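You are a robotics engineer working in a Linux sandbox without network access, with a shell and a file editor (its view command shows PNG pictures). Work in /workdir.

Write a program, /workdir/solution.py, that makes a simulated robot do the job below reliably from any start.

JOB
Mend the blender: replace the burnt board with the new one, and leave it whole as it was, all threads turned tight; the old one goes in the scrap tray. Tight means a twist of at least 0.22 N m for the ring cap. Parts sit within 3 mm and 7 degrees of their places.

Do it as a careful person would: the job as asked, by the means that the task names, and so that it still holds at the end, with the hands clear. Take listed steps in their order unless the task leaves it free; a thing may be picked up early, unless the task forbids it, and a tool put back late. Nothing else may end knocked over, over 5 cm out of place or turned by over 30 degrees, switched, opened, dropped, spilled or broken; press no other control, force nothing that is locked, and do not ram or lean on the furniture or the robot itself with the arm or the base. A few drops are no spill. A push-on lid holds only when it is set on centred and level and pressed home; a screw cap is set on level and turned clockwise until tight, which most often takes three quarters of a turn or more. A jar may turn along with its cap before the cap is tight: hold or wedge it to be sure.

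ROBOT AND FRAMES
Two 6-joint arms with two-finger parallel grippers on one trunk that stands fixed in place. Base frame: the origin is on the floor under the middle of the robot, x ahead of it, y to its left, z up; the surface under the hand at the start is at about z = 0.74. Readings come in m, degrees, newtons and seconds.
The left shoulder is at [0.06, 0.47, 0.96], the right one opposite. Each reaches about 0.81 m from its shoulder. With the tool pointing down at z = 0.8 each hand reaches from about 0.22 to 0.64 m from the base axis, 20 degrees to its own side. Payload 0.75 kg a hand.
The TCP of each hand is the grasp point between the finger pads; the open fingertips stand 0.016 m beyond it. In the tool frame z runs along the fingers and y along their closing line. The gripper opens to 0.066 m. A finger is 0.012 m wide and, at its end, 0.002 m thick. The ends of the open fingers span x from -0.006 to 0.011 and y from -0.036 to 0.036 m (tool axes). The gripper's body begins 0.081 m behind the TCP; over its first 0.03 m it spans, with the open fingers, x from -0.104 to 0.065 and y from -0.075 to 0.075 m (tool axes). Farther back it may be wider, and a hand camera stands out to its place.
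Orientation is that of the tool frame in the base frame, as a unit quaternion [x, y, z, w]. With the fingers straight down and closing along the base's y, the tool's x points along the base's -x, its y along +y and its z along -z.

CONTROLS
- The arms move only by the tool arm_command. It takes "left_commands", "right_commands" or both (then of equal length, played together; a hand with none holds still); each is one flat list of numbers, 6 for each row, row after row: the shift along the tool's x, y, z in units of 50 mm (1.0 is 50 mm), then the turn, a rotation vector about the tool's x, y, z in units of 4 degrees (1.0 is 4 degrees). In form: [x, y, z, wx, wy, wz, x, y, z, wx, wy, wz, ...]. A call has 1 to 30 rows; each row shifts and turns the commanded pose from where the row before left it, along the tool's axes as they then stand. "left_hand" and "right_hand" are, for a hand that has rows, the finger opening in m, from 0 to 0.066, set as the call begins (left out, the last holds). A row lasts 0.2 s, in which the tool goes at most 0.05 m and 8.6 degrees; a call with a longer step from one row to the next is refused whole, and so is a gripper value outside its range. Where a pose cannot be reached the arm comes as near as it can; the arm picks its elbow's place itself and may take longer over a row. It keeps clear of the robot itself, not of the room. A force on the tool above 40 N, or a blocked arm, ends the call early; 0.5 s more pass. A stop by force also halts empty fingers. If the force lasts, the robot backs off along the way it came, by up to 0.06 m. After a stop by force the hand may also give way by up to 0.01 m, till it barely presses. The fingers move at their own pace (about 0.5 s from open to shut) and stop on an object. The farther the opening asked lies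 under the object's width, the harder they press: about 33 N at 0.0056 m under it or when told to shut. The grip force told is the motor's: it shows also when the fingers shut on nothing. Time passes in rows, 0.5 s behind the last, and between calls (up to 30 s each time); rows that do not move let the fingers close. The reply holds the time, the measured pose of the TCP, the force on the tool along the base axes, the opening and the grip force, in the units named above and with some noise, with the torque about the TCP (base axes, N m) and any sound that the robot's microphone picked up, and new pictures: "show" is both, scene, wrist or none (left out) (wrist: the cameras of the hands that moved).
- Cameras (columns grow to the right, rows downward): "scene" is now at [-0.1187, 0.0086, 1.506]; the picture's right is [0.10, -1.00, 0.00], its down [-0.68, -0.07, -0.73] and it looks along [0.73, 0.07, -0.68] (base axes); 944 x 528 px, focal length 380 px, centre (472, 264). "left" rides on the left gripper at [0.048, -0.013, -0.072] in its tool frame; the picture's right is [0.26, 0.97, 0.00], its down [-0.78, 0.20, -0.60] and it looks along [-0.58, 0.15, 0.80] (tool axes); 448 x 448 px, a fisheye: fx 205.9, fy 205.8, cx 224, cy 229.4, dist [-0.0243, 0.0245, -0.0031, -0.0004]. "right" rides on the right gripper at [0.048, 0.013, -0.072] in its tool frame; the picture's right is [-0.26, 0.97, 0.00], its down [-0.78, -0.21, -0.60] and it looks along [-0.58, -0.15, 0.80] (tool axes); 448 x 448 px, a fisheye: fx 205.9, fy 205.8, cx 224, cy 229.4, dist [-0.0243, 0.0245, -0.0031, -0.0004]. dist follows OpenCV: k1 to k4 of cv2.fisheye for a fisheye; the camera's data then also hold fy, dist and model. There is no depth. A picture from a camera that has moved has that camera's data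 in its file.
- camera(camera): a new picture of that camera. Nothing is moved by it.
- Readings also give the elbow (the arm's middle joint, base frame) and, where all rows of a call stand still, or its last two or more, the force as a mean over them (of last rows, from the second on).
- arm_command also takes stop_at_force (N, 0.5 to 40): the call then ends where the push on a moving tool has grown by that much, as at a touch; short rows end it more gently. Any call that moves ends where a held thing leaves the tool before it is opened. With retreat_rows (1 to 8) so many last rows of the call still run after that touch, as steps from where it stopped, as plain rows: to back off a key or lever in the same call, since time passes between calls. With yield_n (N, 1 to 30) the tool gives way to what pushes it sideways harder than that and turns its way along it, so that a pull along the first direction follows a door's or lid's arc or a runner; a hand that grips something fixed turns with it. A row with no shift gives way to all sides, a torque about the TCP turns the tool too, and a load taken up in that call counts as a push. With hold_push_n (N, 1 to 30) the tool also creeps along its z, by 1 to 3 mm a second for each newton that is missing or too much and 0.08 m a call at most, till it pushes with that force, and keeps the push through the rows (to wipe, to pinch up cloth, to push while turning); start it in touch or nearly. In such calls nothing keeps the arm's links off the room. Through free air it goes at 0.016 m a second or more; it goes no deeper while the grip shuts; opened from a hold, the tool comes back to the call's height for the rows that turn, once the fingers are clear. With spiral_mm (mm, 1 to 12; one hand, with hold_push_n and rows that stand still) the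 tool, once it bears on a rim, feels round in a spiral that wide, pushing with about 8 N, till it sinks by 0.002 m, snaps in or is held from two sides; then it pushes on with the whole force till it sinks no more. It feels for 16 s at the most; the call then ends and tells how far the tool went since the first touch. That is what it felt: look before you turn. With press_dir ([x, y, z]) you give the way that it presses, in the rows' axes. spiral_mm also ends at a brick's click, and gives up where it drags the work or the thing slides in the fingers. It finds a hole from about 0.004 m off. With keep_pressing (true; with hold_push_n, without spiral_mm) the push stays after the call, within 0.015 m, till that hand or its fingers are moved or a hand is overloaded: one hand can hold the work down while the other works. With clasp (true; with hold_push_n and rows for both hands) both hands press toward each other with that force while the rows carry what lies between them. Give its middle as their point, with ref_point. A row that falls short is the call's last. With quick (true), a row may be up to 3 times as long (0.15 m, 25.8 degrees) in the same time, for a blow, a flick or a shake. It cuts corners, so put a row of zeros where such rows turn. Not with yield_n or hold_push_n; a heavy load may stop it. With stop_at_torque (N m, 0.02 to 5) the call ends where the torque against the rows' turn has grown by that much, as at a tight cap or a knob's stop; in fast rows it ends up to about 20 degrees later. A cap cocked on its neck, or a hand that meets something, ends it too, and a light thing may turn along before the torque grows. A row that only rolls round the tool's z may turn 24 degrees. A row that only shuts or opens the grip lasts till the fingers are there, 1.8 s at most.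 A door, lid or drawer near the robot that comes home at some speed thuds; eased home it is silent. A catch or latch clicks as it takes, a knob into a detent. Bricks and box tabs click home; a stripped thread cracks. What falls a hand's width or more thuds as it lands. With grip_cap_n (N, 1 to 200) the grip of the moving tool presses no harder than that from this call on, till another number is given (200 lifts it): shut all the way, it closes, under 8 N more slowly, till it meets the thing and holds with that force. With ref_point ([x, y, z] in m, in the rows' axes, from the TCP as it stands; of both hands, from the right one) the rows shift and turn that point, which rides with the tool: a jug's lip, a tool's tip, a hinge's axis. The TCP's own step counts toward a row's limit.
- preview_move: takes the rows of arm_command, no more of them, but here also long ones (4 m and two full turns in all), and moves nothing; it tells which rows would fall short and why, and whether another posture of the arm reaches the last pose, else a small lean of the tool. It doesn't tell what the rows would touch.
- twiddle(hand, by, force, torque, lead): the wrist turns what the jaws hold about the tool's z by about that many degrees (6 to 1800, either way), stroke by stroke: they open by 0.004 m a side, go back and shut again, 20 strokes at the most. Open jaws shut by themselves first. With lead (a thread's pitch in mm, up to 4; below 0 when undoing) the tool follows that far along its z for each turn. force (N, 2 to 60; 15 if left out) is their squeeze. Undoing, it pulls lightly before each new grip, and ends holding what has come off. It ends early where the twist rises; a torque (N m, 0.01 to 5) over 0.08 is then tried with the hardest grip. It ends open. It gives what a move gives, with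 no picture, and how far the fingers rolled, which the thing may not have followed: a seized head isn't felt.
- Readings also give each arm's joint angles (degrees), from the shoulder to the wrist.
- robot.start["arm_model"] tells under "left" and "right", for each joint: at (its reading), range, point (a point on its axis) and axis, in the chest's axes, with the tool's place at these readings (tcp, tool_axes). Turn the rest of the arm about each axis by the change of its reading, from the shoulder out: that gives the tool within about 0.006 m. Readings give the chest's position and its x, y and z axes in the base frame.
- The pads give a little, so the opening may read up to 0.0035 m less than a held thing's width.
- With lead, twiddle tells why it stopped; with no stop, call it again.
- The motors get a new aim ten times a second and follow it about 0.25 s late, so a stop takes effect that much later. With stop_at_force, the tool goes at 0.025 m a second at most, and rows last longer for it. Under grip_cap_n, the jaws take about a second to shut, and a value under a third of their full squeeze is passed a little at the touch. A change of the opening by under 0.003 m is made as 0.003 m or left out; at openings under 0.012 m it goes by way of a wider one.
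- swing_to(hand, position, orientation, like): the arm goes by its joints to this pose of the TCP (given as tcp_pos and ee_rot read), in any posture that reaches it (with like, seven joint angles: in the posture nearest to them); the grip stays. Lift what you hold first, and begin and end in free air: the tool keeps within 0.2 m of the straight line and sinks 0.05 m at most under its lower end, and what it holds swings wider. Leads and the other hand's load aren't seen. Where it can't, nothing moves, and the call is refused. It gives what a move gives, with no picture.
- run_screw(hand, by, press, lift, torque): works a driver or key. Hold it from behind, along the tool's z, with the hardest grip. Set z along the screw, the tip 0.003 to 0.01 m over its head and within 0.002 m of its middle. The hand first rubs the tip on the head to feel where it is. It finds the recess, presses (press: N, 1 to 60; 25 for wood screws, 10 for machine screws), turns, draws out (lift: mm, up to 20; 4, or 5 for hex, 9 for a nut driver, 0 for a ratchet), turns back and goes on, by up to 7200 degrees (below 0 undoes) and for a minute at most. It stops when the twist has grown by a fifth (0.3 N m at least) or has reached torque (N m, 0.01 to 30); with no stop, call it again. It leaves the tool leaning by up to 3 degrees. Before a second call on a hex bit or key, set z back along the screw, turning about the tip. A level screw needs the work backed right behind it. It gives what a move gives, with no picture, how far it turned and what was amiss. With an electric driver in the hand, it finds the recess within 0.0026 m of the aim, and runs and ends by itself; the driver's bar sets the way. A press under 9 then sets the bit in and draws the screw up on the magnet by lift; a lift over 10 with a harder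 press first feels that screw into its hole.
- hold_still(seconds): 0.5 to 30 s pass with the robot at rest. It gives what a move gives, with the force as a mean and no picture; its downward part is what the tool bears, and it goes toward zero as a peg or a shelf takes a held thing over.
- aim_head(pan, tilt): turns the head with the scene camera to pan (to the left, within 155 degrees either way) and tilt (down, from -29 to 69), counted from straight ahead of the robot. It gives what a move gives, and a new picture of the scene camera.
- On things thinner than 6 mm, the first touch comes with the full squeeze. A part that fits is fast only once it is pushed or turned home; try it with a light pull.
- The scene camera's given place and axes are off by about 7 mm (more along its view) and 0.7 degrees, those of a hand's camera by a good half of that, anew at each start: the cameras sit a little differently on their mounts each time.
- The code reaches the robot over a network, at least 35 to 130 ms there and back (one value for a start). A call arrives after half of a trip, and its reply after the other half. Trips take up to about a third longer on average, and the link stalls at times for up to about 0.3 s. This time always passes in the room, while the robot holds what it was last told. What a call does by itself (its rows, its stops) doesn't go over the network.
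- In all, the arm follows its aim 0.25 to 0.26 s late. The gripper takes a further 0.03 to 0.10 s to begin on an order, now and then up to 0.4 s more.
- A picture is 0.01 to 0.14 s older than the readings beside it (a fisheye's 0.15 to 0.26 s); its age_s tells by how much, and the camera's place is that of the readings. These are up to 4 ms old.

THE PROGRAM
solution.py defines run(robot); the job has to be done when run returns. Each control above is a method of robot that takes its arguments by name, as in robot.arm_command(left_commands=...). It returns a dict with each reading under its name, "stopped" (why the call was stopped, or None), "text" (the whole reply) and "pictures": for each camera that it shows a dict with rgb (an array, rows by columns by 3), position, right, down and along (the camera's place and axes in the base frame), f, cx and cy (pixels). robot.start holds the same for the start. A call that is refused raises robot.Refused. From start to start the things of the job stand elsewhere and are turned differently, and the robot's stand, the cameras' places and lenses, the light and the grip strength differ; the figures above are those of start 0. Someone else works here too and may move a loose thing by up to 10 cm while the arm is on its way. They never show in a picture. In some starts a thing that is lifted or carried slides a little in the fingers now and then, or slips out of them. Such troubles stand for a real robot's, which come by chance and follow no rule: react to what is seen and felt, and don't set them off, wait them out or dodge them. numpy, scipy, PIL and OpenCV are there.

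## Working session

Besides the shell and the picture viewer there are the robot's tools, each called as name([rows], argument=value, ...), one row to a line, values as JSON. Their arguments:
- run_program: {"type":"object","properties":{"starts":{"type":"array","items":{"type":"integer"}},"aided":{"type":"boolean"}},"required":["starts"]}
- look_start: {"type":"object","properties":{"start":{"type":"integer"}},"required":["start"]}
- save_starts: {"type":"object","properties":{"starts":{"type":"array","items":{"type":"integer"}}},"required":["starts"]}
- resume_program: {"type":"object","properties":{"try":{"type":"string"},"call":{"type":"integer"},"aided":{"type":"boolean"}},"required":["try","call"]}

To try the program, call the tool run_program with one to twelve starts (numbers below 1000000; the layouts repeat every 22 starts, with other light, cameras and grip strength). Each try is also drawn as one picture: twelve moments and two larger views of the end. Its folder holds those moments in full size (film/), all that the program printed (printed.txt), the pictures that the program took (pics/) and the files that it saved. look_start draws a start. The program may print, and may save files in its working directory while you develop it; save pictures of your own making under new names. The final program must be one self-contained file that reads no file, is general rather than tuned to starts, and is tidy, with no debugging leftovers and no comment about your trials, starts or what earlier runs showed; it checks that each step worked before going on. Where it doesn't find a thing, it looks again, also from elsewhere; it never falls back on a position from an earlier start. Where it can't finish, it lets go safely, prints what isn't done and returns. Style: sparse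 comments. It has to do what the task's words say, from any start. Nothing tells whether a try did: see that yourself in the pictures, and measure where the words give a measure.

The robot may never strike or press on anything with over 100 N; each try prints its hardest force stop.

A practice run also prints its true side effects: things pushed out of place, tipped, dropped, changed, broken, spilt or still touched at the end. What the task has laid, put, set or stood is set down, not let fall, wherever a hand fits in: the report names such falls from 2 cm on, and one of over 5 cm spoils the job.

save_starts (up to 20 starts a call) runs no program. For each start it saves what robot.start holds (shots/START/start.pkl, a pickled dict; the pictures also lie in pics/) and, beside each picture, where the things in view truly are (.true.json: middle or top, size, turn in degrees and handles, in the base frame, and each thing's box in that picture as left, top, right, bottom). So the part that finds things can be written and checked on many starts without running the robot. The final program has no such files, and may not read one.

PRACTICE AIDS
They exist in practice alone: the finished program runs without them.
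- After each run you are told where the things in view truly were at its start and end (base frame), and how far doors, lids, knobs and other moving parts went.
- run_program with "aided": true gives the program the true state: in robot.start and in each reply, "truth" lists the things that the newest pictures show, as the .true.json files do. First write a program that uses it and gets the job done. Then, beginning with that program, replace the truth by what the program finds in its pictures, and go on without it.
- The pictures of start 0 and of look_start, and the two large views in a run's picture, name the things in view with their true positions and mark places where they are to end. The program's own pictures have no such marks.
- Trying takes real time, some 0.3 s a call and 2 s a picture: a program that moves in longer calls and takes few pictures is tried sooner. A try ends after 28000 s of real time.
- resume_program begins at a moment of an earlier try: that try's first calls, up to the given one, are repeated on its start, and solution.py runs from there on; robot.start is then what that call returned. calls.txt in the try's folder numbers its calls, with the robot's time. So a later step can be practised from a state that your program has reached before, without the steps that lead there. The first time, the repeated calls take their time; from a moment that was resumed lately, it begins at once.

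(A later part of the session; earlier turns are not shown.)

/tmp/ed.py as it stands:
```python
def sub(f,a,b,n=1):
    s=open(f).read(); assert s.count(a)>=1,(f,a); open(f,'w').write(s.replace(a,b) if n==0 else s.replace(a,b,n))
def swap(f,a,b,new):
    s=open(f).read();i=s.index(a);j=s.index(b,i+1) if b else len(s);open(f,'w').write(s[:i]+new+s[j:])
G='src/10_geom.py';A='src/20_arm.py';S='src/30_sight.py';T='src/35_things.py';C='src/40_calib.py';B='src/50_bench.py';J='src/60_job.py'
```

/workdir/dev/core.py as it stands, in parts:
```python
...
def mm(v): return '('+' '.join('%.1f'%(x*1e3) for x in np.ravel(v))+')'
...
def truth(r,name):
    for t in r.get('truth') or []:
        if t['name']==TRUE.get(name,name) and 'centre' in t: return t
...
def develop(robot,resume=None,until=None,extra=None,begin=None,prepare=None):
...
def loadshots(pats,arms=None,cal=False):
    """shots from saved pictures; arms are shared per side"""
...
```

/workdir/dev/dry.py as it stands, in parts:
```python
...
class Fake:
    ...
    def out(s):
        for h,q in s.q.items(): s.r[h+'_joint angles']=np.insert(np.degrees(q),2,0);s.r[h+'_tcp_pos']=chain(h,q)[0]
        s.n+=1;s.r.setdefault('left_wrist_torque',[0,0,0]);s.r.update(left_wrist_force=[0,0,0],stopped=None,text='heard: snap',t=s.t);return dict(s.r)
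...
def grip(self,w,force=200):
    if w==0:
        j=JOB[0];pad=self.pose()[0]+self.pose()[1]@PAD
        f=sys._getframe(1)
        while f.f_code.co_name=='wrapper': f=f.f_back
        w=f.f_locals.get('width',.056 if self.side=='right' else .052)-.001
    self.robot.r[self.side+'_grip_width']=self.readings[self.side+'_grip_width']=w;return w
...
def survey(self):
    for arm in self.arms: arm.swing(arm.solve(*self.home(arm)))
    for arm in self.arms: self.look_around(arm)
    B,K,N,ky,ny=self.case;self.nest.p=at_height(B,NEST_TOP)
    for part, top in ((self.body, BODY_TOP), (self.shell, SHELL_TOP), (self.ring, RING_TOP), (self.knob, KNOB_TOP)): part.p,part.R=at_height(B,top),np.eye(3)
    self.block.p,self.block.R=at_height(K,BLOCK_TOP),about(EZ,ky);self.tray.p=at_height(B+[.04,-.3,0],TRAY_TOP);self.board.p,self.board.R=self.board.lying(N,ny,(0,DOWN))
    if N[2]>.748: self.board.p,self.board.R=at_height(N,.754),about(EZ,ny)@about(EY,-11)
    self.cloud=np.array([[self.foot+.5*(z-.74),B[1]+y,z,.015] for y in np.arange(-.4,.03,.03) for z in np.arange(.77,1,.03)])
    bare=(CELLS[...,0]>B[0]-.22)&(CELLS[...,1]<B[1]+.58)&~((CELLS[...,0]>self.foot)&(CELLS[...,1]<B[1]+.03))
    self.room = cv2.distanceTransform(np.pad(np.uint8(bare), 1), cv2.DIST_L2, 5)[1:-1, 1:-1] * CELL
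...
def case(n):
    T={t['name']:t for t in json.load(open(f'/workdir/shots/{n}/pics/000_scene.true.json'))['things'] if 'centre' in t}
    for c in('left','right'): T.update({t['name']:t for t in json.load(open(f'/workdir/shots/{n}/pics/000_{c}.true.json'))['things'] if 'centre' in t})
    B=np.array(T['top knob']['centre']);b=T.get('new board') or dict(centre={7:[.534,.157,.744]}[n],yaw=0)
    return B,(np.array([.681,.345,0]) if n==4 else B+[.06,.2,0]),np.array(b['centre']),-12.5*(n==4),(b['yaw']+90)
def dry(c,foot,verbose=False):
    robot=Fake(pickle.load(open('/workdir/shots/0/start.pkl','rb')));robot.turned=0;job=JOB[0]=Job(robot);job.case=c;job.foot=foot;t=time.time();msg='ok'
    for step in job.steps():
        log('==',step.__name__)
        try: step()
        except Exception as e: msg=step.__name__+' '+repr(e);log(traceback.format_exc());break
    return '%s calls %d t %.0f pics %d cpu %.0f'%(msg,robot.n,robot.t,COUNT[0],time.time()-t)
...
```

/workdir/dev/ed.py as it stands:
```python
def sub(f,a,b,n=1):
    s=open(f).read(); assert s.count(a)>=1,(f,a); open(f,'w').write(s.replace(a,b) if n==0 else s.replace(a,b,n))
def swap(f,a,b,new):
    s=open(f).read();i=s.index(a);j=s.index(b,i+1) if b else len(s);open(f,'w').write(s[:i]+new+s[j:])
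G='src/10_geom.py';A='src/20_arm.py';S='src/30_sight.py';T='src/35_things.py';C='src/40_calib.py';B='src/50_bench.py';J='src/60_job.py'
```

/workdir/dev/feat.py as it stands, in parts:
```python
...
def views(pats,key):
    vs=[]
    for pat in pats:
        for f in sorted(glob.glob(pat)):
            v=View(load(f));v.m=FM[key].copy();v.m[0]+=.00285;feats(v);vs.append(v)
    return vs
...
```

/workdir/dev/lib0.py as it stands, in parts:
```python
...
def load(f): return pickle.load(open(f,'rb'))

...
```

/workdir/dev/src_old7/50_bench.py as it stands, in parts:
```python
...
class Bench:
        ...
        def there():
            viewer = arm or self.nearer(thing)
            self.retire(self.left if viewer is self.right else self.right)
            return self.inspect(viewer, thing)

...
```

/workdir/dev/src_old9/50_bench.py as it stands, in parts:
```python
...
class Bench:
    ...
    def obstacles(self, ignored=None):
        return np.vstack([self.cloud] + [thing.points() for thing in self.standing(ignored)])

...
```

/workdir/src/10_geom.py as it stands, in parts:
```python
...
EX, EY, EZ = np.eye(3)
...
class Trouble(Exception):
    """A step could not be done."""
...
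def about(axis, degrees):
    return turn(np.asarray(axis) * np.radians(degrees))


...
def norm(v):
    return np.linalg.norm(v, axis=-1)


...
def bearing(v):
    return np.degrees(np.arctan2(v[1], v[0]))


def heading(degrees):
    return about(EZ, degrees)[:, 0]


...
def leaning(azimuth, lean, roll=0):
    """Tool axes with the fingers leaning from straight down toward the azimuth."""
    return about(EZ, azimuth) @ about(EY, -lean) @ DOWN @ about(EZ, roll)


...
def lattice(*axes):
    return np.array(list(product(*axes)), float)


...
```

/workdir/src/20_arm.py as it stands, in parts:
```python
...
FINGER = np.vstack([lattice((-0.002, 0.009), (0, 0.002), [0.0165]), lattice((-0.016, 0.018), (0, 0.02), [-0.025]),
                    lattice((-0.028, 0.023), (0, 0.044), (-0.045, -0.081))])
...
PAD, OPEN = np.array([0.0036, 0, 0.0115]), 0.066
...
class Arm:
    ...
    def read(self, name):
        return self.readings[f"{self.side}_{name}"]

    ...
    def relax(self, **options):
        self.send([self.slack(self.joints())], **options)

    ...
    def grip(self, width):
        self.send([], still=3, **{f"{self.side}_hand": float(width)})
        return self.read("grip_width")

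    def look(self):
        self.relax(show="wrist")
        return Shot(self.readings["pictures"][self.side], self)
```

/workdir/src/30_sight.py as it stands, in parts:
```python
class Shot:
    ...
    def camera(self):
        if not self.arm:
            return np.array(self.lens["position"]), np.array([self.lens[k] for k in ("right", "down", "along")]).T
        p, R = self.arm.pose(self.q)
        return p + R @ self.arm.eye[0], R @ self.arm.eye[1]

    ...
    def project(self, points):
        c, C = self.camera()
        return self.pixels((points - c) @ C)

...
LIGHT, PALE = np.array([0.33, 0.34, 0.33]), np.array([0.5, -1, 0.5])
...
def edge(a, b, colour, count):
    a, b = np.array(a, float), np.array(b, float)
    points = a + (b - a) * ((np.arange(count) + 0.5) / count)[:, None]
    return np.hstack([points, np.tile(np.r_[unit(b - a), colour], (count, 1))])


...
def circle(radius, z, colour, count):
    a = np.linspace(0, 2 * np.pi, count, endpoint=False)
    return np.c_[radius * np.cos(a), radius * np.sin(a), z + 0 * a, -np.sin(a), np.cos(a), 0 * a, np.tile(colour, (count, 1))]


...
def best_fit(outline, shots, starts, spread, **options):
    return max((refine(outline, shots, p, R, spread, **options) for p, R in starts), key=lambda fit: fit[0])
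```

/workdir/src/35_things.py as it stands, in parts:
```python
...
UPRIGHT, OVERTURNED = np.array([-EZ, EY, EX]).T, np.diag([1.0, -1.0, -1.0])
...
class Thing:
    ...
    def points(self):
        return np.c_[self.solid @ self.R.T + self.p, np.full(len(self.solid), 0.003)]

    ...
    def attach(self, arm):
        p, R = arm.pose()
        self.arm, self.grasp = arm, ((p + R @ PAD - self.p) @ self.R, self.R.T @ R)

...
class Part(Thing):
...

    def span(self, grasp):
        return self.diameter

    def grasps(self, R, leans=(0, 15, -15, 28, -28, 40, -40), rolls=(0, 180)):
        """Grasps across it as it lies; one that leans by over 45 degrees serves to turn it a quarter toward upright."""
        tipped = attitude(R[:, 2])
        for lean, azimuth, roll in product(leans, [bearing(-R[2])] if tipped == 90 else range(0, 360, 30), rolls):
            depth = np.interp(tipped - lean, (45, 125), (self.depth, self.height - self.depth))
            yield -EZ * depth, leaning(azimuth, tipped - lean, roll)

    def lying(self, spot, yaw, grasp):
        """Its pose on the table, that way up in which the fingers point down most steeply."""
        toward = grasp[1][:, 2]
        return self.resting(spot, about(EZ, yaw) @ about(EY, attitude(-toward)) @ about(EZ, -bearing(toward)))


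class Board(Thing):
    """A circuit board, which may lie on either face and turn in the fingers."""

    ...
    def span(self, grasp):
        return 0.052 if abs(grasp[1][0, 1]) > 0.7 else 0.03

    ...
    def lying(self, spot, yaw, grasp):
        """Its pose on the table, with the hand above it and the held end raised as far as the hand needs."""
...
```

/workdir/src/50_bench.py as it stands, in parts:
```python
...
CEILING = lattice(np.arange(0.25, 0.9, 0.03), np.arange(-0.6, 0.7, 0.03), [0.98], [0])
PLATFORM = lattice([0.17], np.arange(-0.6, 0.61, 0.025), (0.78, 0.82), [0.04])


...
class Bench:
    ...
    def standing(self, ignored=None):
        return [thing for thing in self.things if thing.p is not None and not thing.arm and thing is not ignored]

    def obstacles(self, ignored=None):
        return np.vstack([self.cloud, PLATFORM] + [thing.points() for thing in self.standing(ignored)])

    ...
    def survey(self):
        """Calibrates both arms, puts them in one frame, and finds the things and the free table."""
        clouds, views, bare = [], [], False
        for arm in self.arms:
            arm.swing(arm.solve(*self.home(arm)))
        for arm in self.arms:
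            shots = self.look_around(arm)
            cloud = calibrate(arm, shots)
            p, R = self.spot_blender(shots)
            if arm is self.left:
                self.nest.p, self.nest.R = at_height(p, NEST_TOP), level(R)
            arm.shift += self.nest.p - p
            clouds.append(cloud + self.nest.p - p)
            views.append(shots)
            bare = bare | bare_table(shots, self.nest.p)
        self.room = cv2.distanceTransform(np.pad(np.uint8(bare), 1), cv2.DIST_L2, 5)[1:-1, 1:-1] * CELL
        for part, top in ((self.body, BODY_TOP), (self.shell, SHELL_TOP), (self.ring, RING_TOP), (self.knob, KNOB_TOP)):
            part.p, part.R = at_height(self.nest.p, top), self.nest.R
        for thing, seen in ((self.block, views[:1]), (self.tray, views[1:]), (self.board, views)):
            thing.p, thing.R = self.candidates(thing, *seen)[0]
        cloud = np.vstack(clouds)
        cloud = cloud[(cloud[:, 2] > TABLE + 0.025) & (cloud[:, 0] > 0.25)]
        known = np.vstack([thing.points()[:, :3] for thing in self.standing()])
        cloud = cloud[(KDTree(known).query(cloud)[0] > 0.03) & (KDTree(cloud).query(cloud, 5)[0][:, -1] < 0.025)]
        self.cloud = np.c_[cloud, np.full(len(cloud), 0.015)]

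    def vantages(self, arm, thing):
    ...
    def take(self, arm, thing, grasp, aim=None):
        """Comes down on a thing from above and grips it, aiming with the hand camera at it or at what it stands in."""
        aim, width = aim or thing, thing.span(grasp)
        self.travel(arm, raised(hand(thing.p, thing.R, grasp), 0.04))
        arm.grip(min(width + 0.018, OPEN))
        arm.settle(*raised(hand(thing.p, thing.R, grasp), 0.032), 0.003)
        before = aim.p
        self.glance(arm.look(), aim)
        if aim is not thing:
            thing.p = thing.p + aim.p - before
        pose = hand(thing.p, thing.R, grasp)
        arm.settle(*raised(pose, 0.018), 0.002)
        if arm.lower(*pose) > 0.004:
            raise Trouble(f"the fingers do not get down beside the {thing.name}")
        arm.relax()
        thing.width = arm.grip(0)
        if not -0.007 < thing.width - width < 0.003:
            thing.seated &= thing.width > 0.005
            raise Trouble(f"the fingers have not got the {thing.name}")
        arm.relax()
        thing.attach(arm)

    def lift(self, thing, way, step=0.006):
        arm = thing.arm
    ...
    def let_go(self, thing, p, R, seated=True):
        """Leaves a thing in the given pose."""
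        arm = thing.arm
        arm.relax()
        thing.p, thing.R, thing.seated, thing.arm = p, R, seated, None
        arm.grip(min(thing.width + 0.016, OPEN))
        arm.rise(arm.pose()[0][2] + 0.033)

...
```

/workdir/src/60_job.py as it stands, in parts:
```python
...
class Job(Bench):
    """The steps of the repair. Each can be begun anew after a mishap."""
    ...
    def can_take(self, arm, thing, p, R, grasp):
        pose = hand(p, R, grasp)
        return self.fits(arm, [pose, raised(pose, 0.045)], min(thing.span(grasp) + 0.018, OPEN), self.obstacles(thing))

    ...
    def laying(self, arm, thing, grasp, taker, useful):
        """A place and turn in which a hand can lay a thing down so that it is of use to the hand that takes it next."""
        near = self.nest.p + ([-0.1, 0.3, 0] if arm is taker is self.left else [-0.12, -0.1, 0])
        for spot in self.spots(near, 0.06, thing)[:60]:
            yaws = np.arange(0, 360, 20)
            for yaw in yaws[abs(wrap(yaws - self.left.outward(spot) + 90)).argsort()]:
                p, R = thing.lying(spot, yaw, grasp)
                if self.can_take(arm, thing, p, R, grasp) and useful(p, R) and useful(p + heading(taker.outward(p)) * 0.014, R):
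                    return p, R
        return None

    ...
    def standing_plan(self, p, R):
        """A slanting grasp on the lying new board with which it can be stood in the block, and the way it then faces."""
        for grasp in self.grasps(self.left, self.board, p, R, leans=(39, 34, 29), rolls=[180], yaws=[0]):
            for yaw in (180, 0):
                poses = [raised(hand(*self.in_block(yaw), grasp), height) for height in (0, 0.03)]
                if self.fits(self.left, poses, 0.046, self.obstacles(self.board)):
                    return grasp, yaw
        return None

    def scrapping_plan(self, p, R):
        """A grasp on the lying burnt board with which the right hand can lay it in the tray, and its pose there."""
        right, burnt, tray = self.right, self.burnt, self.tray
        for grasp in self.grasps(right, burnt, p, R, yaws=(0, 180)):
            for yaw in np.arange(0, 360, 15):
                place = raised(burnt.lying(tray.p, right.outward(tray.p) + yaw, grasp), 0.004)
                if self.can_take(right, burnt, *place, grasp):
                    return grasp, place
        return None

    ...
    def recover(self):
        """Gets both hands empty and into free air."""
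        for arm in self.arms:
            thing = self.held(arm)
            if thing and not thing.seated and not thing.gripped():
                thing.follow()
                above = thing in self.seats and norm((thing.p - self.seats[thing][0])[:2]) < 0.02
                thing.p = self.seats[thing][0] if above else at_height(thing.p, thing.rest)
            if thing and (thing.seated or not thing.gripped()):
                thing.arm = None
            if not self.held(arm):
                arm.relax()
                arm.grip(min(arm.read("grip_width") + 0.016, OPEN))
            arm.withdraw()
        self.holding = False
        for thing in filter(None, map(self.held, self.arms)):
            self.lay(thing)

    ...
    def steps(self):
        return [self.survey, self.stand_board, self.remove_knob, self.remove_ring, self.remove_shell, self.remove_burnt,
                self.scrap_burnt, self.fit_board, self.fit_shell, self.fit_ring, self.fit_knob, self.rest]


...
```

View /tmp/a.png

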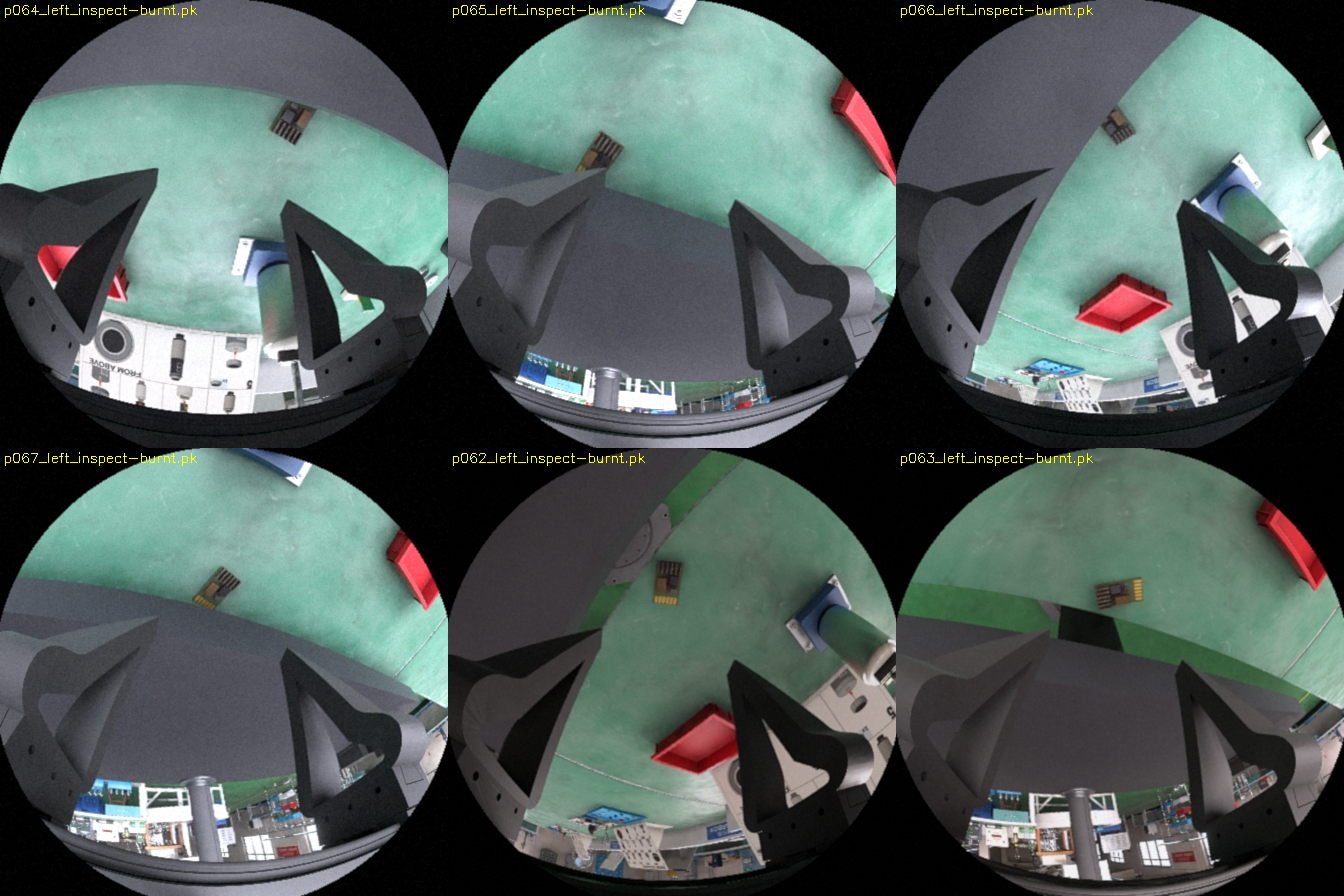

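```bash
cd /workdir && cat > dev/moved.py <<'EOF'
import sys,glob,pickle,numpy as np
for d in sorted(glob.glob('runs/*_start*')):
    if int(d[5:8]) not in map(int,sys.argv[1:]): continue
    last={};out=[]
    for f in sorted(glob.glob(d+'/p[0-9]*.pkl')):
        D=pickle.load(open(f,'rb'));th=D['things'] or {}
        held=[k for k,v in th.items() if v[2] is not None]
        for t in D['truth'] or []:
            if 'centre' not in t: continue
            c=np.array(t['centre']);n=t['name'];k={'top knob':'knob','handle shell':'shell'}.get(n,n)
            if n in last and k not in held and not last[n][2] and c[2]<.8 and last[n][0][2]<.8 and np.linalg.norm(c-last[n][0])>.02: out.append('%s %s->%s d%.0f yaw%+.0f @%s'%(n,last[n][0][:2],c[:2],1e3*np.linalg.norm(c-last[n][0]),(t['yaw']-last[n][1]+180)%360-180,f.split('/p')[1][:-4]))
            last[n]=(c,t['yaw'],k in held)
    if out: print(d[5:],'|'.join(out))
EOF
python dev/moved.py 64 66 74 75 77 | cut -c1-330
```

```text
066_start11 handle shell [0.464 0.478]->[0.489 0.484] d28 yaw+50 @122_left_inspect-shell
066_start15 ring cap [0.517 0.492]->[0.59  0.543] d89 yaw-10 @080_left_take-ring
066_start23 ring cap [0.403 0.49 ]->[0.408 0.553] d63 yaw+3 @081_left_inspect-ring
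066_start29 handle shell [0.462 0.433]->[0.509 0.413] d51 yaw-1 @077_left_take-shell
074_start4 burnt board [0.398 0.066]->[0.417 0.14 ] d76 yaw+2 @057_right_inspect-burnt|new board [0.687 0.344]->[0.652 0.351] d36 yaw+0 @078_left_inspect-board|board block [0.683 0.345]->[0.647 0.352] d37 yaw+0 @078_left_inspect-board
074_start47 top knob [0.523 0.574]->[0.441 0.563] d83 yaw-9 @095_left_take-knob
074_start56 handle shell [0.341 0.583]->[0.316 0.678] d98 yaw-3 @069_left_inspect-shell
075_start122 handle shell [0.34  0.584]->[0.274 0.648] d92 yaw+1 @071_left_take-shell
077_start136 new board [0.686 0.344]->[0.657 0.349] d29 yaw+1 @066_left_inspect-board|board block [0.681 0.345]->[0.652 0.35 ] d29 yaw+1 @066_left_inspect-board
077_start148 burnt board [0.318 0.072]->[0.235 0.055] d85 yaw+21 @057_right_take-burnt
077_start149 burnt board [0.228 0.034]->[0.188 0.094] d72 yaw+3 @061_right_take-burnt
077_start151 burnt board [ 0.338 -0.022]->[ 0.28  -0.048] d64 yaw+1 @058_right_take-burnt
```

```bash
cd /workdir && cat > /tmp/t4.py <<'EOF'
import sys; sys.path.insert(0,'/workdir/dev')
from core import *
ims=[]
for f in ['runs/077_start148/p063_*','runs/077_start148/p062_*','runs/077_start149/p067_*','runs/077_start149/p065_*']:
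    s=loadshots(f,cal=True)[0];im=cv2.resize(s.lens['rgb'][...,::-1].copy(),None,fx=1.5,fy=1.5);im=np.uint8(255*(im/255.)**.6)
    dx=-.006 if '148' in f else .022
    print(s.camera()[0])
    for (x,z),c in {(.178,.83):(0,0,255),(.178,.79):(0,255,255)}.items():
        P=np.array([[x+dx,y,z] for y in np.arange(-.2,.4,.015)])
        for u in s.project(P): cv2.circle(im,tuple(np.int32(u*1.5)),1,c,-1)
    ims.append(im)
cv2.imwrite('/tmp/a.png',np.vstack([np.hstack(ims[:2]),np.hstack(ims[2:])]))
EOF
python /tmp/t4.py
```

```text
[0.2994 0.1214 0.9543]
[0.2053 0.0905 0.9794]
[0.2846 0.167  0.9586]
[0.2904 0.0604 0.9353]
```

View /tmp/a.png

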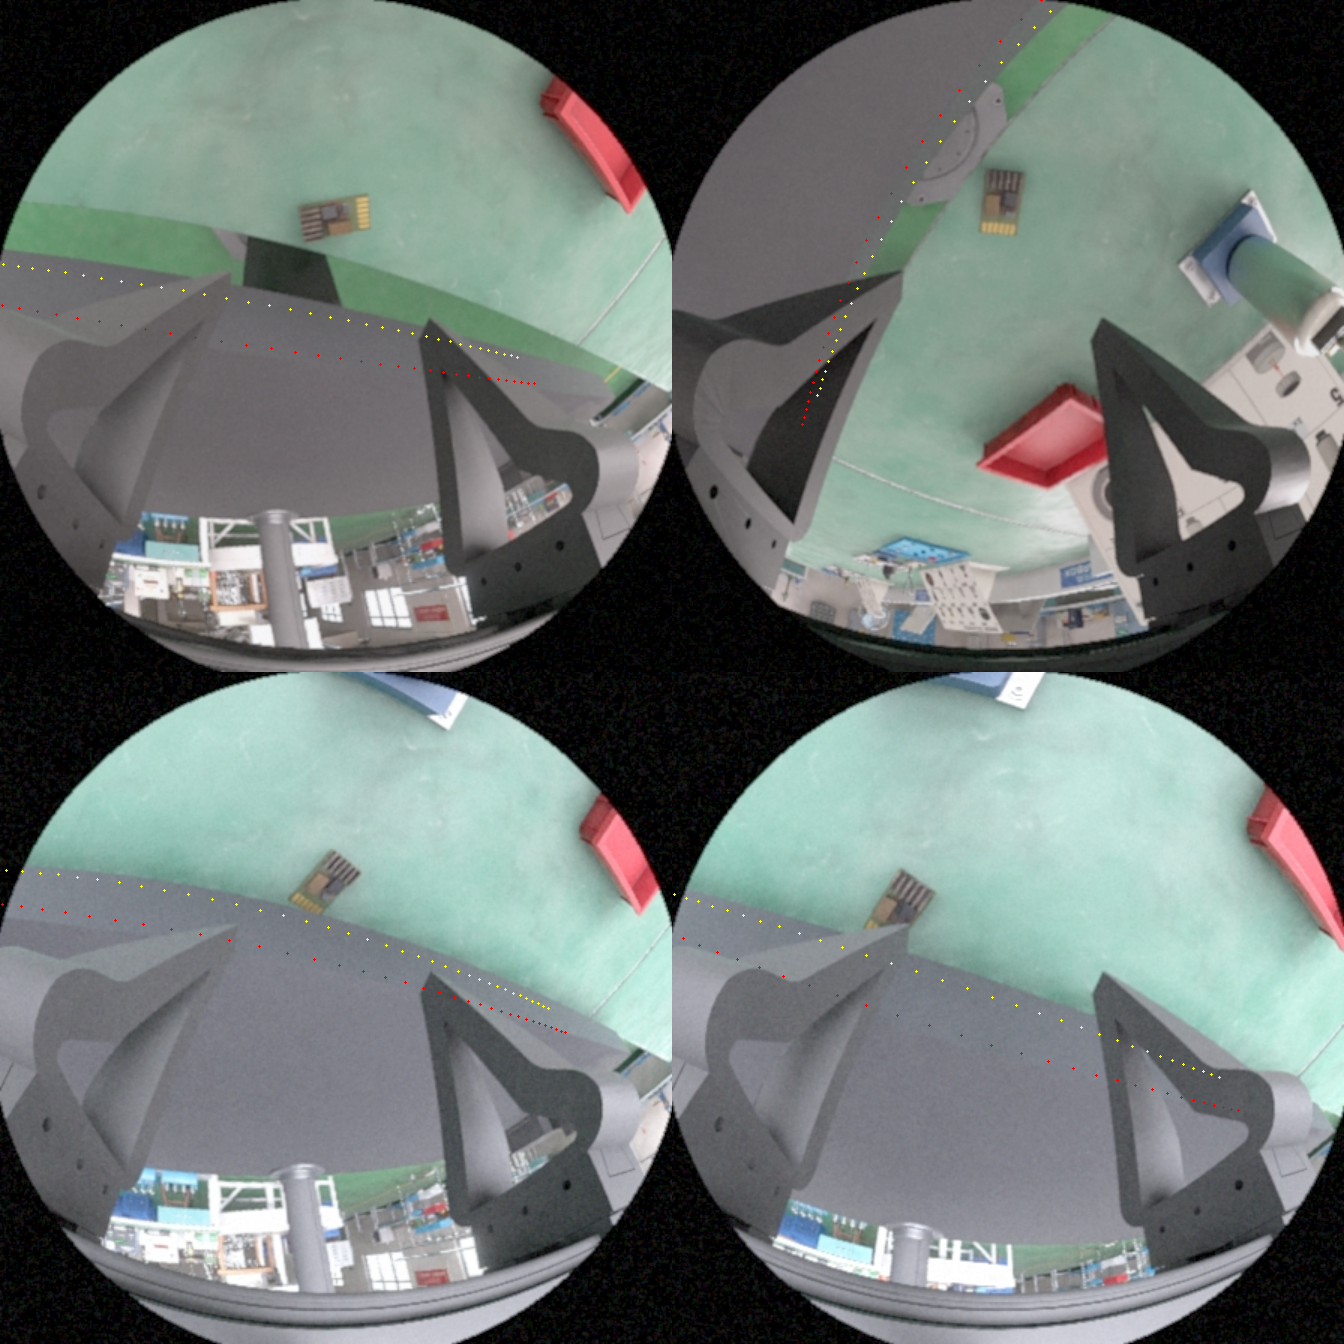

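```bash
cd /workdir && cat > /tmp/t5.py <<'EOF'
import sys;sys.path.insert(0,'/workdir/dev')
from bench import *
LEDGE = edge([0, -0.3, 0], [0, 0.3, 0], PALE, 40)
def f(d):
    n,j=pickle.load(open(d+'/ck_stand_board.pkl','rb'));out=d[5:]
    T=truth(j.left.readings,'knob')
    for a in j.arms:
        arms={a.side:a};keep=a.readings
        shots=loadshots(d+'/p*_%s_lookaround.pkl'%a.side,arms)[:14];a.readings=keep
        s,p,R=best_fit(LEDGE,shots,[(np.array([.178+x,.1,.783]),np.eye(3)) for x in(-.02,0,.02)],[.02,0,.002,0,0,3])
        out+=' | %d %.2f x %.1f z %.1f yaw %.1f'%(len(shots),s,p[0]*1e3,p[2]*1e3,bearing(R[:,0]))
    return out+' nest err '+(mm((j.nest.p-T['centre'])[:2]) if T else '')
with Pool(2) as P: print('\n'.join(P.map(f,sorted(glob.glob('runs/07[57]_start*')))))
EOF
python /tmp/t5.py
```

```text
075_start111 | 12 0.81 x 176.7 z 777.2 yaw 0.1 | 12 0.69 x 177.3 z 780.7 yaw 0.1 nest err (-2.6 0.4)
075_start113 | 12 0.71 x 183.0 z 778.1 yaw 0.6 | 12 0.59 x 183.9 z 781.2 yaw 0.0 nest err (2.1 5.0)
075_start117 | 12 0.62 x 178.4 z 778.0 yaw -0.4 | 12 0.59 x 179.7 z 781.0 yaw 1.8 nest err (-3.1 -2.9)
075_start119 | 12 0.74 x 175.4 z 778.4 yaw -0.0 | 12 0.59 x 176.6 z 780.5 yaw 1.0 nest err (-3.8 -0.1)
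075_start121 | 12 0.76 x 184.3 z 778.3 yaw 1.1 | 12 0.63 x 182.5 z 781.6 yaw -0.3 nest err (3.3 10.4)
075_start122 | 12 0.75 x 174.8 z 777.7 yaw -0.5 | 12 0.56 x 180.2 z 781.2 yaw 0.3 nest err (-2.7 -5.8)
075_start123 | 12 0.78 x 176.8 z 777.6 yaw -0.1 | 12 0.60 x 179.8 z 781.4 yaw -0.1 nest err (-2.8 -0.9)
075_start124 | 12 0.75 x 171.2 z 777.9 yaw 0.2 | 12 0.60 x 174.7 z 781.6 yaw 0.4 nest err (-7.8 1.1)
075_start126 | 12 0.72 x 173.6 z 778.7 yaw -0.5 | 12 0.61 x 175.3 z 782.0 yaw 0.0 nest err (-5.4 -6.1)
075_start127 | 12 0.90 x 201.9 z 778.0 yaw 0.8 | 12 0.85 x 202.5 z 779.1 yaw 0.2 nest err (22.0 8.7)
075_start128 | 12 0.73 x 174.7 z 777.9 yaw -0.5 | 12 0.64 x 175.5 z 782.0 yaw -0.7 nest err (-5.4 -5.0)
075_start45 | 12 0.75 x 176.6 z 778.1 yaw 0.1 | 12 0.59 x 177.1 z 781.1 yaw 0.2 nest err (-3.5 0.5)
077_start132 | 12 0.72 x 183.2 z 778.1 yaw -0.2 | 12 0.65 x 184.5 z 781.1 yaw 0.0 nest err (2.9 -3.4)
077_start134 | 12 0.75 x 184.4 z 778.3 yaw 0.2 | 12 0.56 x 186.8 z 781.4 yaw 0.2 nest err (4.5 1.7)
077_start135 | 12 0.74 x 182.0 z 778.5 yaw 0.5 | 12 0.59 x 181.7 z 781.5 yaw 0.2 nest err (0.1 6.0)
077_start136 | 12 0.74 x 184.4 z 778.8 yaw 0.2 | 12 0.65 x 187.8 z 780.9 yaw 0.9 nest err (4.8 2.1)
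077_start140 | 12 0.69 x 185.9 z 778.2 yaw -0.6 | 12 0.62 x 188.6 z 781.2 yaw -0.1 nest err (6.8 -8.3)
077_start141 | 12 0.77 x 175.5 z 777.7 yaw -0.0 | 12 0.64 x 176.1 z 780.7 yaw 1.0 nest err (-3.8 -0.7)
077_start142 | 12 0.66 x 193.8 z 779.2 yaw 0.3 | 12 0.59 x 194.7 z 781.1 yaw 0.6 nest err (13.3 2.8)
077_start143 | 12 0.78 x 185.1 z 778.2 yaw 1.2 | 12 0.66 x 182.6 z 781.1 yaw -0.5 nest err (3.5 11.1)
077_start146 | 12 0.79 x 170.8 z 778.9 yaw 0.2 | 12 0.59 x 172.8 z 781.2 yaw 0.3 nest err (-9.1 1.4)
077_start148 | 12 0.71 x 174.2 z 778.0 yaw -0.5 | 12 0.63 x 178.6 z 781.3 yaw -0.0 nest err (-4.3 -6.5)
077_start149 | 12 0.91 x 202.3 z 778.0 yaw 1.0 | 12 0.81 x 202.3 z 779.2 yaw 0.1 nest err (22.0 9.2)
077_start151 | 12 0.69 x 182.4 z 777.8 yaw 0.1 | 12 0.71 x 183.6 z 779.4 yaw 1.8 nest err (3.1 1.3)
```

```bash
cd /workdir && cat > /tmp/e.py <<'EOF'
import sys; sys.path.insert(0,'dev')
from ed import *
sub(B,'''PLATFORM = lattice([0.17], np.arange(-0.6, 0.61, 0.025), (0.78, 0.82), [0.04])
''','''# The robot's own platform overhangs the table: its lower front edge, and its bulk counted from there.
LEDGE = edge(-EY * 0.3, EY * 0.3, PALE, 40)
PLATFORM = np.vstack([lattice([-0.005], np.arange(-0.6, 0.61, 0.015), (0.78, 0.795, 0.81, 0.825), [0.012]),
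                      lattice((-0.03, -0.06, -0.09), np.arange(-0.6, 0.61, 0.03), [0.815], [0.025])])
''')
sub(B,'np.vstack([self.cloud, PLATFORM] + ','np.vstack([self.cloud] + ')
sub(B,'''        self.cloud = np.c_[cloud, np.full(len(cloud), 0.015)]
''','''        starts = [(np.array([x, 0.1, 0.776]), np.eye(3)) for x in (0.18, 0.16, 0.2)]
        front = best_fit(LEDGE, views[0], starts, [0.02, 0, 0.002, 0, 0, 3])[1][0]
        self.cloud = np.vstack([np.c_[cloud, np.full(len(cloud), 0.015)], PLATFORM + [front, 0, 0, 0]])
''')
sub(B,'''        aim, width = aim or thing, thing.span(grasp)
''','''        aim, (least, most) = aim or thing, thing.span(grasp)
''')
sub(B,'arm.grip(min(width + 0.018, OPEN))','arm.grip(min(most + 0.018, OPEN))')
sub(B,'''        thing.width = arm.grip(0)
        if not -0.007 < thing.width - width < 0.003:
            thing.seated &= thing.width > 0.005
            raise Trouble(f"the fingers have not got the {thing.name}")
        arm.relax()
        thing.attach(arm)
''','''        width = arm.grip(0)
        if not least - 0.007 < width < most + 0.003:
            thing.seated &= width > 0.005
            raise Trouble(f"the fingers have not got the {thing.name}")
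        arm.relax()
        thing.attach(arm)
        thing.width = min(width, least)
''')
sub(B,'arm.grip(min(thing.width + 0.016, OPEN))','arm.loosen()')
sub(J,'''                arm.relax()
                arm.grip(min(arm.read("grip_width") + 0.016, OPEN))
''','''                arm.loosen()
''')
sub(B,'''        arm.relax()
        thing.p, thing.R, thing.seated, thing.arm = p, R, seated, None
''','''        thing.p, thing.R, thing.seated, thing.arm = p, R, seated, None
''')
sub(A,'''    def look(self):''','''    def loosen(self):
        self.relax()
        self.grip(min(self.read("grip_width") + 0.016, OPEN))

    def look(self):''')
sub(J,'min(thing.span(grasp) + 0.018, OPEN)','min(thing.span(grasp)[1] + 0.018, OPEN)')
sub(T,'''        return self.diameter
''','''        return self.diameter, self.diameter
''')
swap(T,'''    def span(self, grasp):
        return 0.052''','''    def lying(self, spot, yaw, grasp):
        """Its pose on the table, with the hand''','''    def span(self, grasp):
        """The least and the most width between the fingers; taken askew, it may or may not turn square to them."""
        along, across = abs(grasp[1][:2, 1])
        width = 0.052 if along > across else 0.03
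        return width, (width + 0.016 * min(along, across)) / max(along, across)

    def grasps(self, R, leans=(0, 15, 25, 35, 43), rolls=(0, 180), skews=(0, 90, 18, -18, 36, -36, 75, -75), sides=(0, 180)):
        """Grasps as it lies, by its edges, by its ends and askew; if it lies flat the fingertips touch the table."""
        for skew, lean, side, roll in product(skews, leans, sides, rolls):
            axes = leaning(side + skew, lean, roll)
            sink = -((FINGER - PAD) @ axes[2]).min()
            for along in {0: [-0.011 if R[2, 2] > 0 else -0.016], 18: [-0.014, 0.014]}.get(abs(skew), [0]):
                if R[2, 2] > 0:
                    yield np.array([along, 0, sink - (0.004 if abs(skew) > 45 else 0.0055)]), axes
                else:
                    yield np.array([along, 0, 0.0015 - sink]), OVERTURNED @ axes

''')
sub(J,'rolls=[180], yaws=[0]):','rolls=[180], skews=[0], sides=[0]):')
sub(J,'self.grasps(right, burnt, p, R, yaws=(0, 180))','self.grasps(right, burnt, p, R, skews=[0])')
EOF
python /tmp/e.py; grep -n "\.width\|span(" src/*.py | cut -c1-170
cat > dev/t_spot.py <<'EOF'
# share of displaced burnt boards that can be grasped, by hand-over spot
import sys;sys.path.insert(0,'/workdir/dev')
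from bench import *
def load(d,ck='scrap_burnt'):
    n,j=pickle.load(open(d+'/ck_%s.pkl'%ck,'rb'));T=truth(pickle.load(open(d+'/ck_stand_board.pkl','rb'))[1].left.readings,'knob')
    j.front=.18+j.nest.p[0]-T['centre'][0];j.cloud=np.vstack([j.cloud[j.cloud[:,3]==.015],PLATFORM+[j.front,0,0,0]]);return j
def f(a):
    d,off=a;j=load(d);b=j.burnt;rng=np.random.default_rng(0)
    grasp = np.array([-0.014, 0, -0.002]), UPRIGHT.T @ leaning(0, 55)
    spots=j.spots;j.spots=lambda near,room,ig=None:spots(j.nest.p+[*off[:2],0],off[2],ig)
    place=j.laying(j.left,b,grasp,j.right,j.scrapping_plan)
    if not place: return d[9:],None
    pts=np.vstack([t.points()[:,:2] for t in j.standing(b)]);ok=n=direct=0;bad=[]
    while n<24:
        p=place[0]+heading(rng.uniform(0,360))*rng.uniform(.05,.1);R=about(EZ,rng.uniform(-25,25))@place[1]
        if norm(pts-p[:2]).min()<.035 or p[0]<j.nest.p[0]-.195: continue
        n+=1;g=any(next(j.grasps(a,b,p,R),None) for a in j.arms);ok+=g
        if not g: bad.append(mm((p-j.nest.p)[:2]))
    return d[14:],mm((place[0]-j.nest.p)[:2]),round(bearing(place[1][:,0])),n-ok,bad[:3]
if __name__=='__main__':
  ds=['runs/077_start%d'%n for n in(149,148,132,151,146,143,135)]+['runs/075_start%d'%n for n in(122,123)]
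  for off in eval(sys.argv[1]):
    with Pool(2) as P: print(off);[print('  ',*r) for r in P.map(f,[(d,off) for d in ds])]
EOF
time python dev/t_spot.py "[(-.12,-.1,.06),(-.08,-.14,.06)]"
```

```text
src/30_sight.py:9:            self.q, self.width = arm.joints(), arm.read("grip_width")
src/30_sight.py:15:        for corners in fingers(self.width):
src/35_things.py:54:        self.arm, self.grasp, self.width = None, None, 0
src/35_things.py:57:        return self.arm.read("grip_width") > self.width - 0.004
src/35_things.py:135:    def span(self, grasp):
src/35_things.py:177:    def span(self, grasp):
src/40_calib.py:15:        outline = finger_outline(shot.width)
src/40_calib.py:48:    outlines = [finger_outline(shot.width) for shot in shots]
src/50_bench.py:208:        aim, (least, most) = aim or thing, thing.span(grasp)
src/50_bench.py:227:        thing.width = min(width, least)
src/60_job.py:33:        return self.fits(arm, [pose, raised(pose, 0.045)], min(thing.span(grasp)[1] + 0.018, OPEN), self.obstacles(thing))
(-0.12, -0.1, 0.06)
   149 (-142.0 -89.2) 160 4 ['(-183.4 -137.3)', '(-193.8 -135.0)', '(-191.2 -27.9)']
   148 (-105.7 -93.5) -80 0 []
   132 (-112.9 -86.6) -80 0 []
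   151 (-133.1 -91.3) -100 0 []
   146 (-120.9 -111.4) -100 0 []
   143 (-133.5 -111.1) -100 0 []
   135 (-120.1 -106.0) -80 0 []
   122 (-107.3 -114.2) -80 0 []
   123 (-107.2 -109.1) -80 0 []
(-0.08, -0.14, 0.06)
   149 (-82.0 -149.2) -80 1 ['(-176.1 -140.8)']
   148 (-75.7 -153.5) -80 0 []
   132 (-82.9 -146.6) -80 0 []
   151 (-73.1 -151.3) -80 0 []
   146 (-90.9 -141.4) -80 0 []
   143 (-73.5 -141.1) 0 0 []
   135 (-90.1 -136.0) -80 0 []
   122 (-77.3 -144.2) 60 0 []
   123 (-107.2 -139.1) -100 0 []
real	0m5.406s
user	0m8.016s
sys	0m0.376s
```

```bash
cd /workdir && sed -i 's/else \[-0.12, -0.1, 0\])/else [-0.08, -0.14, 0])/' src/60_job.py && python - <<'EOF'
s=open('dev/dry.py').read()
s=s.replace("w=f.f_locals.get('width',.056 if self.side=='right' else .052)-.001","w=f.f_locals.get('least',.056 if self.side=='right' else .052)-.001")
s=s.replace("    bare=(CELLS","    self.cloud=np.vstack([self.cloud,PLATFORM+[.18,0,0,0]])\n    bare=(CELLS").replace("(CELLS[...,0]>B[0]-.22)","(CELLS[...,0]>max(B[0]-.22,.18))")
open('dev/dry.py','w').write(s)
EOF
cat > dev/dry2.py <<'EOF'
"""dry runs with a displaced thing: python dev/dry2.py N layouts..."""
import os;os.environ['OMP_NUM_THREADS']=os.environ['OPENBLAS_NUM_THREADS']='1'
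from dry import *
import copy
from multiprocessing import Pool
def one(n):
    c=case(n);robot=Fake(pickle.load(open('/workdir/shots/0/start.pkl','rb')));robot.turned=0;job=JOB[0]=Job(robot);job.case=c
    job.foot=max(c[0][0]+.13,c[2][0]+.06 if c[2][1]<c[0][1]+.06 else 0);rng=np.random.default_rng(n);out=[]
    who=dict(stand_board='board',scrap_burnt='burnt',fit_shell='shell',fit_ring='ring',fit_knob='knob')
    for step in job.steps():
        name=step.__name__;k=0
        while name in who and who[name] in WHO and k<N:
            j=JOB[0]=copy.deepcopy(job);t=getattr(j,who[name]);p=t.p+heading(rng.uniform(0,360))*rng.uniform(.05,.1);t.p,t.R=p,about(EZ,rng.uniform(-25,25))@t.R
            pts=np.vstack([o.points()[:,:2] for o in j.standing(t)]+[j.cloud[j.cloud[:,3]==.015,:2]])
            if KDTree(pts).query(t.points()[:,:2])[0].min()<.015 or p[0]<c[0][0]-.195 or p[1]>c[0][1]+.56: continue
            k+=1
            try: getattr(j,name)()
            except Exception as e: out.append('%s %s %s'%(who[name],mm(p[:2]),str(e)[:60]))
        JOB[0]=job;step()
    return '%d %s\n   '%(n,c[0][:2])+'\n   '.join(out) if out else '%d ok'%n
N=int(sys.argv[1]);WHO=sys.argv[2].split(',')
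with Pool(2) as P:
    for r in P.imap(one,map(int,sys.argv[3:])): print(r,flush=True)
EOF
cd /workdir && time python dev/dry2.py 6 board,burnt,shell,ring,knob 0 1 2 4 5 8 9 12 13 15 16 17
```

```text
0 ok
1 ok
2 ok
4 ok
5 ok
8 ok
9 ok
12 ok
13 [0.42 0.12]
   board (507.0 81.7) neither hand can get at the new board
   board (510.5 115.1) neither hand can get at the new board
15 ok
16 ok
17 ok
real	5m36.317s
user	10m35.449s
sys	0m0.147s
```

```bash
cd /workdir && grep "CHECKPOINT scrap_burnt" runs/077_start148/log.txt runs/077_start149/log.txt; cat > solution.py <<'EOF'
import sys; sys.path.insert(0,'/workdir/dev')
from core import *
def prep(job,robot):
    job.cloud=np.vstack([job.cloud,PLATFORM+[.174 if job.nest.p[1]>.15 else .202,0,0,0]])
def run(robot): develop(robot,until='fit_board',prepare=prep)
EOF
```

```text
runs/077_start148/log.txt:== CHECKPOINT scrap_burnt call 431 t 923.4 real 416 cpu 30
runs/077_start149/log.txt:== CHECKPOINT scrap_burnt call 471 t 966.8 real 437 cpu 34
```

resume_program(try="077_start148", call=431, aided=true)

```text
start 148: the program ran to its end; ended at 1251 s after 149 calls; force stops 0; side effects: none; picture: runs/078_start148/film.png
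truly, at the start (base frame, m): new board middle [0.612, 0.379, 0.744], turned -126.0 degrees; handle shell middle [0.42, 0.17, 0.903], turned -90.0 degrees; ring cap middle [0.42, 0.17, 0.947], turned -90.0 degrees; top knob middle [0.42, 0.17, 0.96], turned -90.0 degrees; scrap tray top [0.46, -0.13, 0.744], turned -90.0 degrees; blender body middle [0.42, 0.17, 0.854], turned -90.0 degrees; board block middle [0.48, 0.37, 0.748], turned -90.0 degrees; scrap tray middle [0.46, -0.13, 0.757], turned -90.0 degrees; leaflet middle [0.654, -0.005, 0.873], turned -88.0 degrees
truly, at the end (base frame, m): new board middle [0.485, 0.369, 0.771], turned 89.0 degrees; handle shell middle [0.521, 0.587, 0.777], turned -38.0 degrees; ring cap middle [0.399, 0.645, 0.746], turned 149.0 degrees; top knob middle [0.43, 0.556, 0.746], turned -37.0 degrees; burnt board middle [0.461, -0.129, 0.749], turned 161.0 degrees; scrap tray top [0.46, -0.13, 0.744], turned -90.0 degrees; scrap tray middle [0.46, -0.13, 0.757], turned -90.0 degrees; leaflet middle [0.654, -0.005, 0.873], turned -88.0 degrees; blender body middle [0.42, 0.17, 0.854], turned -87.0 degrees; board block middle [0.48, 0.37, 0.748], turned -91.0 degrees
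resuming ('077_start148', 'scrap_burnt')
scrap_burnt: the burnt board is not where it was
DONE 1251.2 580 21
```

resume_program(try="077_start149", call=471, aided=true)

```text
start 149: the program ran to its end; ended at 1252 s after 136 calls; force stops 0; side effects: none; picture: runs/079_start149/film.png
truly, at the start (base frame, m): new board middle [0.364, -0.015, 0.744], turned 169.0 degrees; handle shell middle [0.37, 0.12, 0.903], turned -90.0 degrees; ring cap middle [0.37, 0.12, 0.947], turned -90.0 degrees; top knob middle [0.37, 0.12, 0.96], turned -90.0 degrees; scrap tray top [0.41, -0.18, 0.744], turned -90.0 degrees; blender body middle [0.37, 0.12, 0.854], turned -90.0 degrees; board block middle [0.43, 0.32, 0.748], turned -90.0 degrees; scrap tray middle [0.41, -0.18, 0.757], turned -90.0 degrees
truly, at the end (base frame, m): new board middle [0.434, 0.319, 0.771], turned 89.0 degrees; handle shell middle [0.297, 0.541, 0.777], turned -24.0 degrees; ring cap middle [0.418, 0.599, 0.746], turned 152.0 degrees; top knob middle [0.387, 0.511, 0.746], turned -36.0 degrees; burnt board middle [0.412, -0.18, 0.749], turned 132.0 degrees; scrap tray top [0.411, -0.18, 0.744], turned -90.0 degrees; scrap tray middle [0.411, -0.18, 0.757], turned -90.0 degrees; blender body middle [0.37, 0.12, 0.854], turned -87.0 degrees; leaflet middle [0.704, -0.043, 0.873], turned -93.0 degrees; board block middle [0.429, 0.32, 0.748], turned -91.0 degrees
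resuming ('077_start149', 'scrap_burnt')
DONE 1252.0 607 18
```

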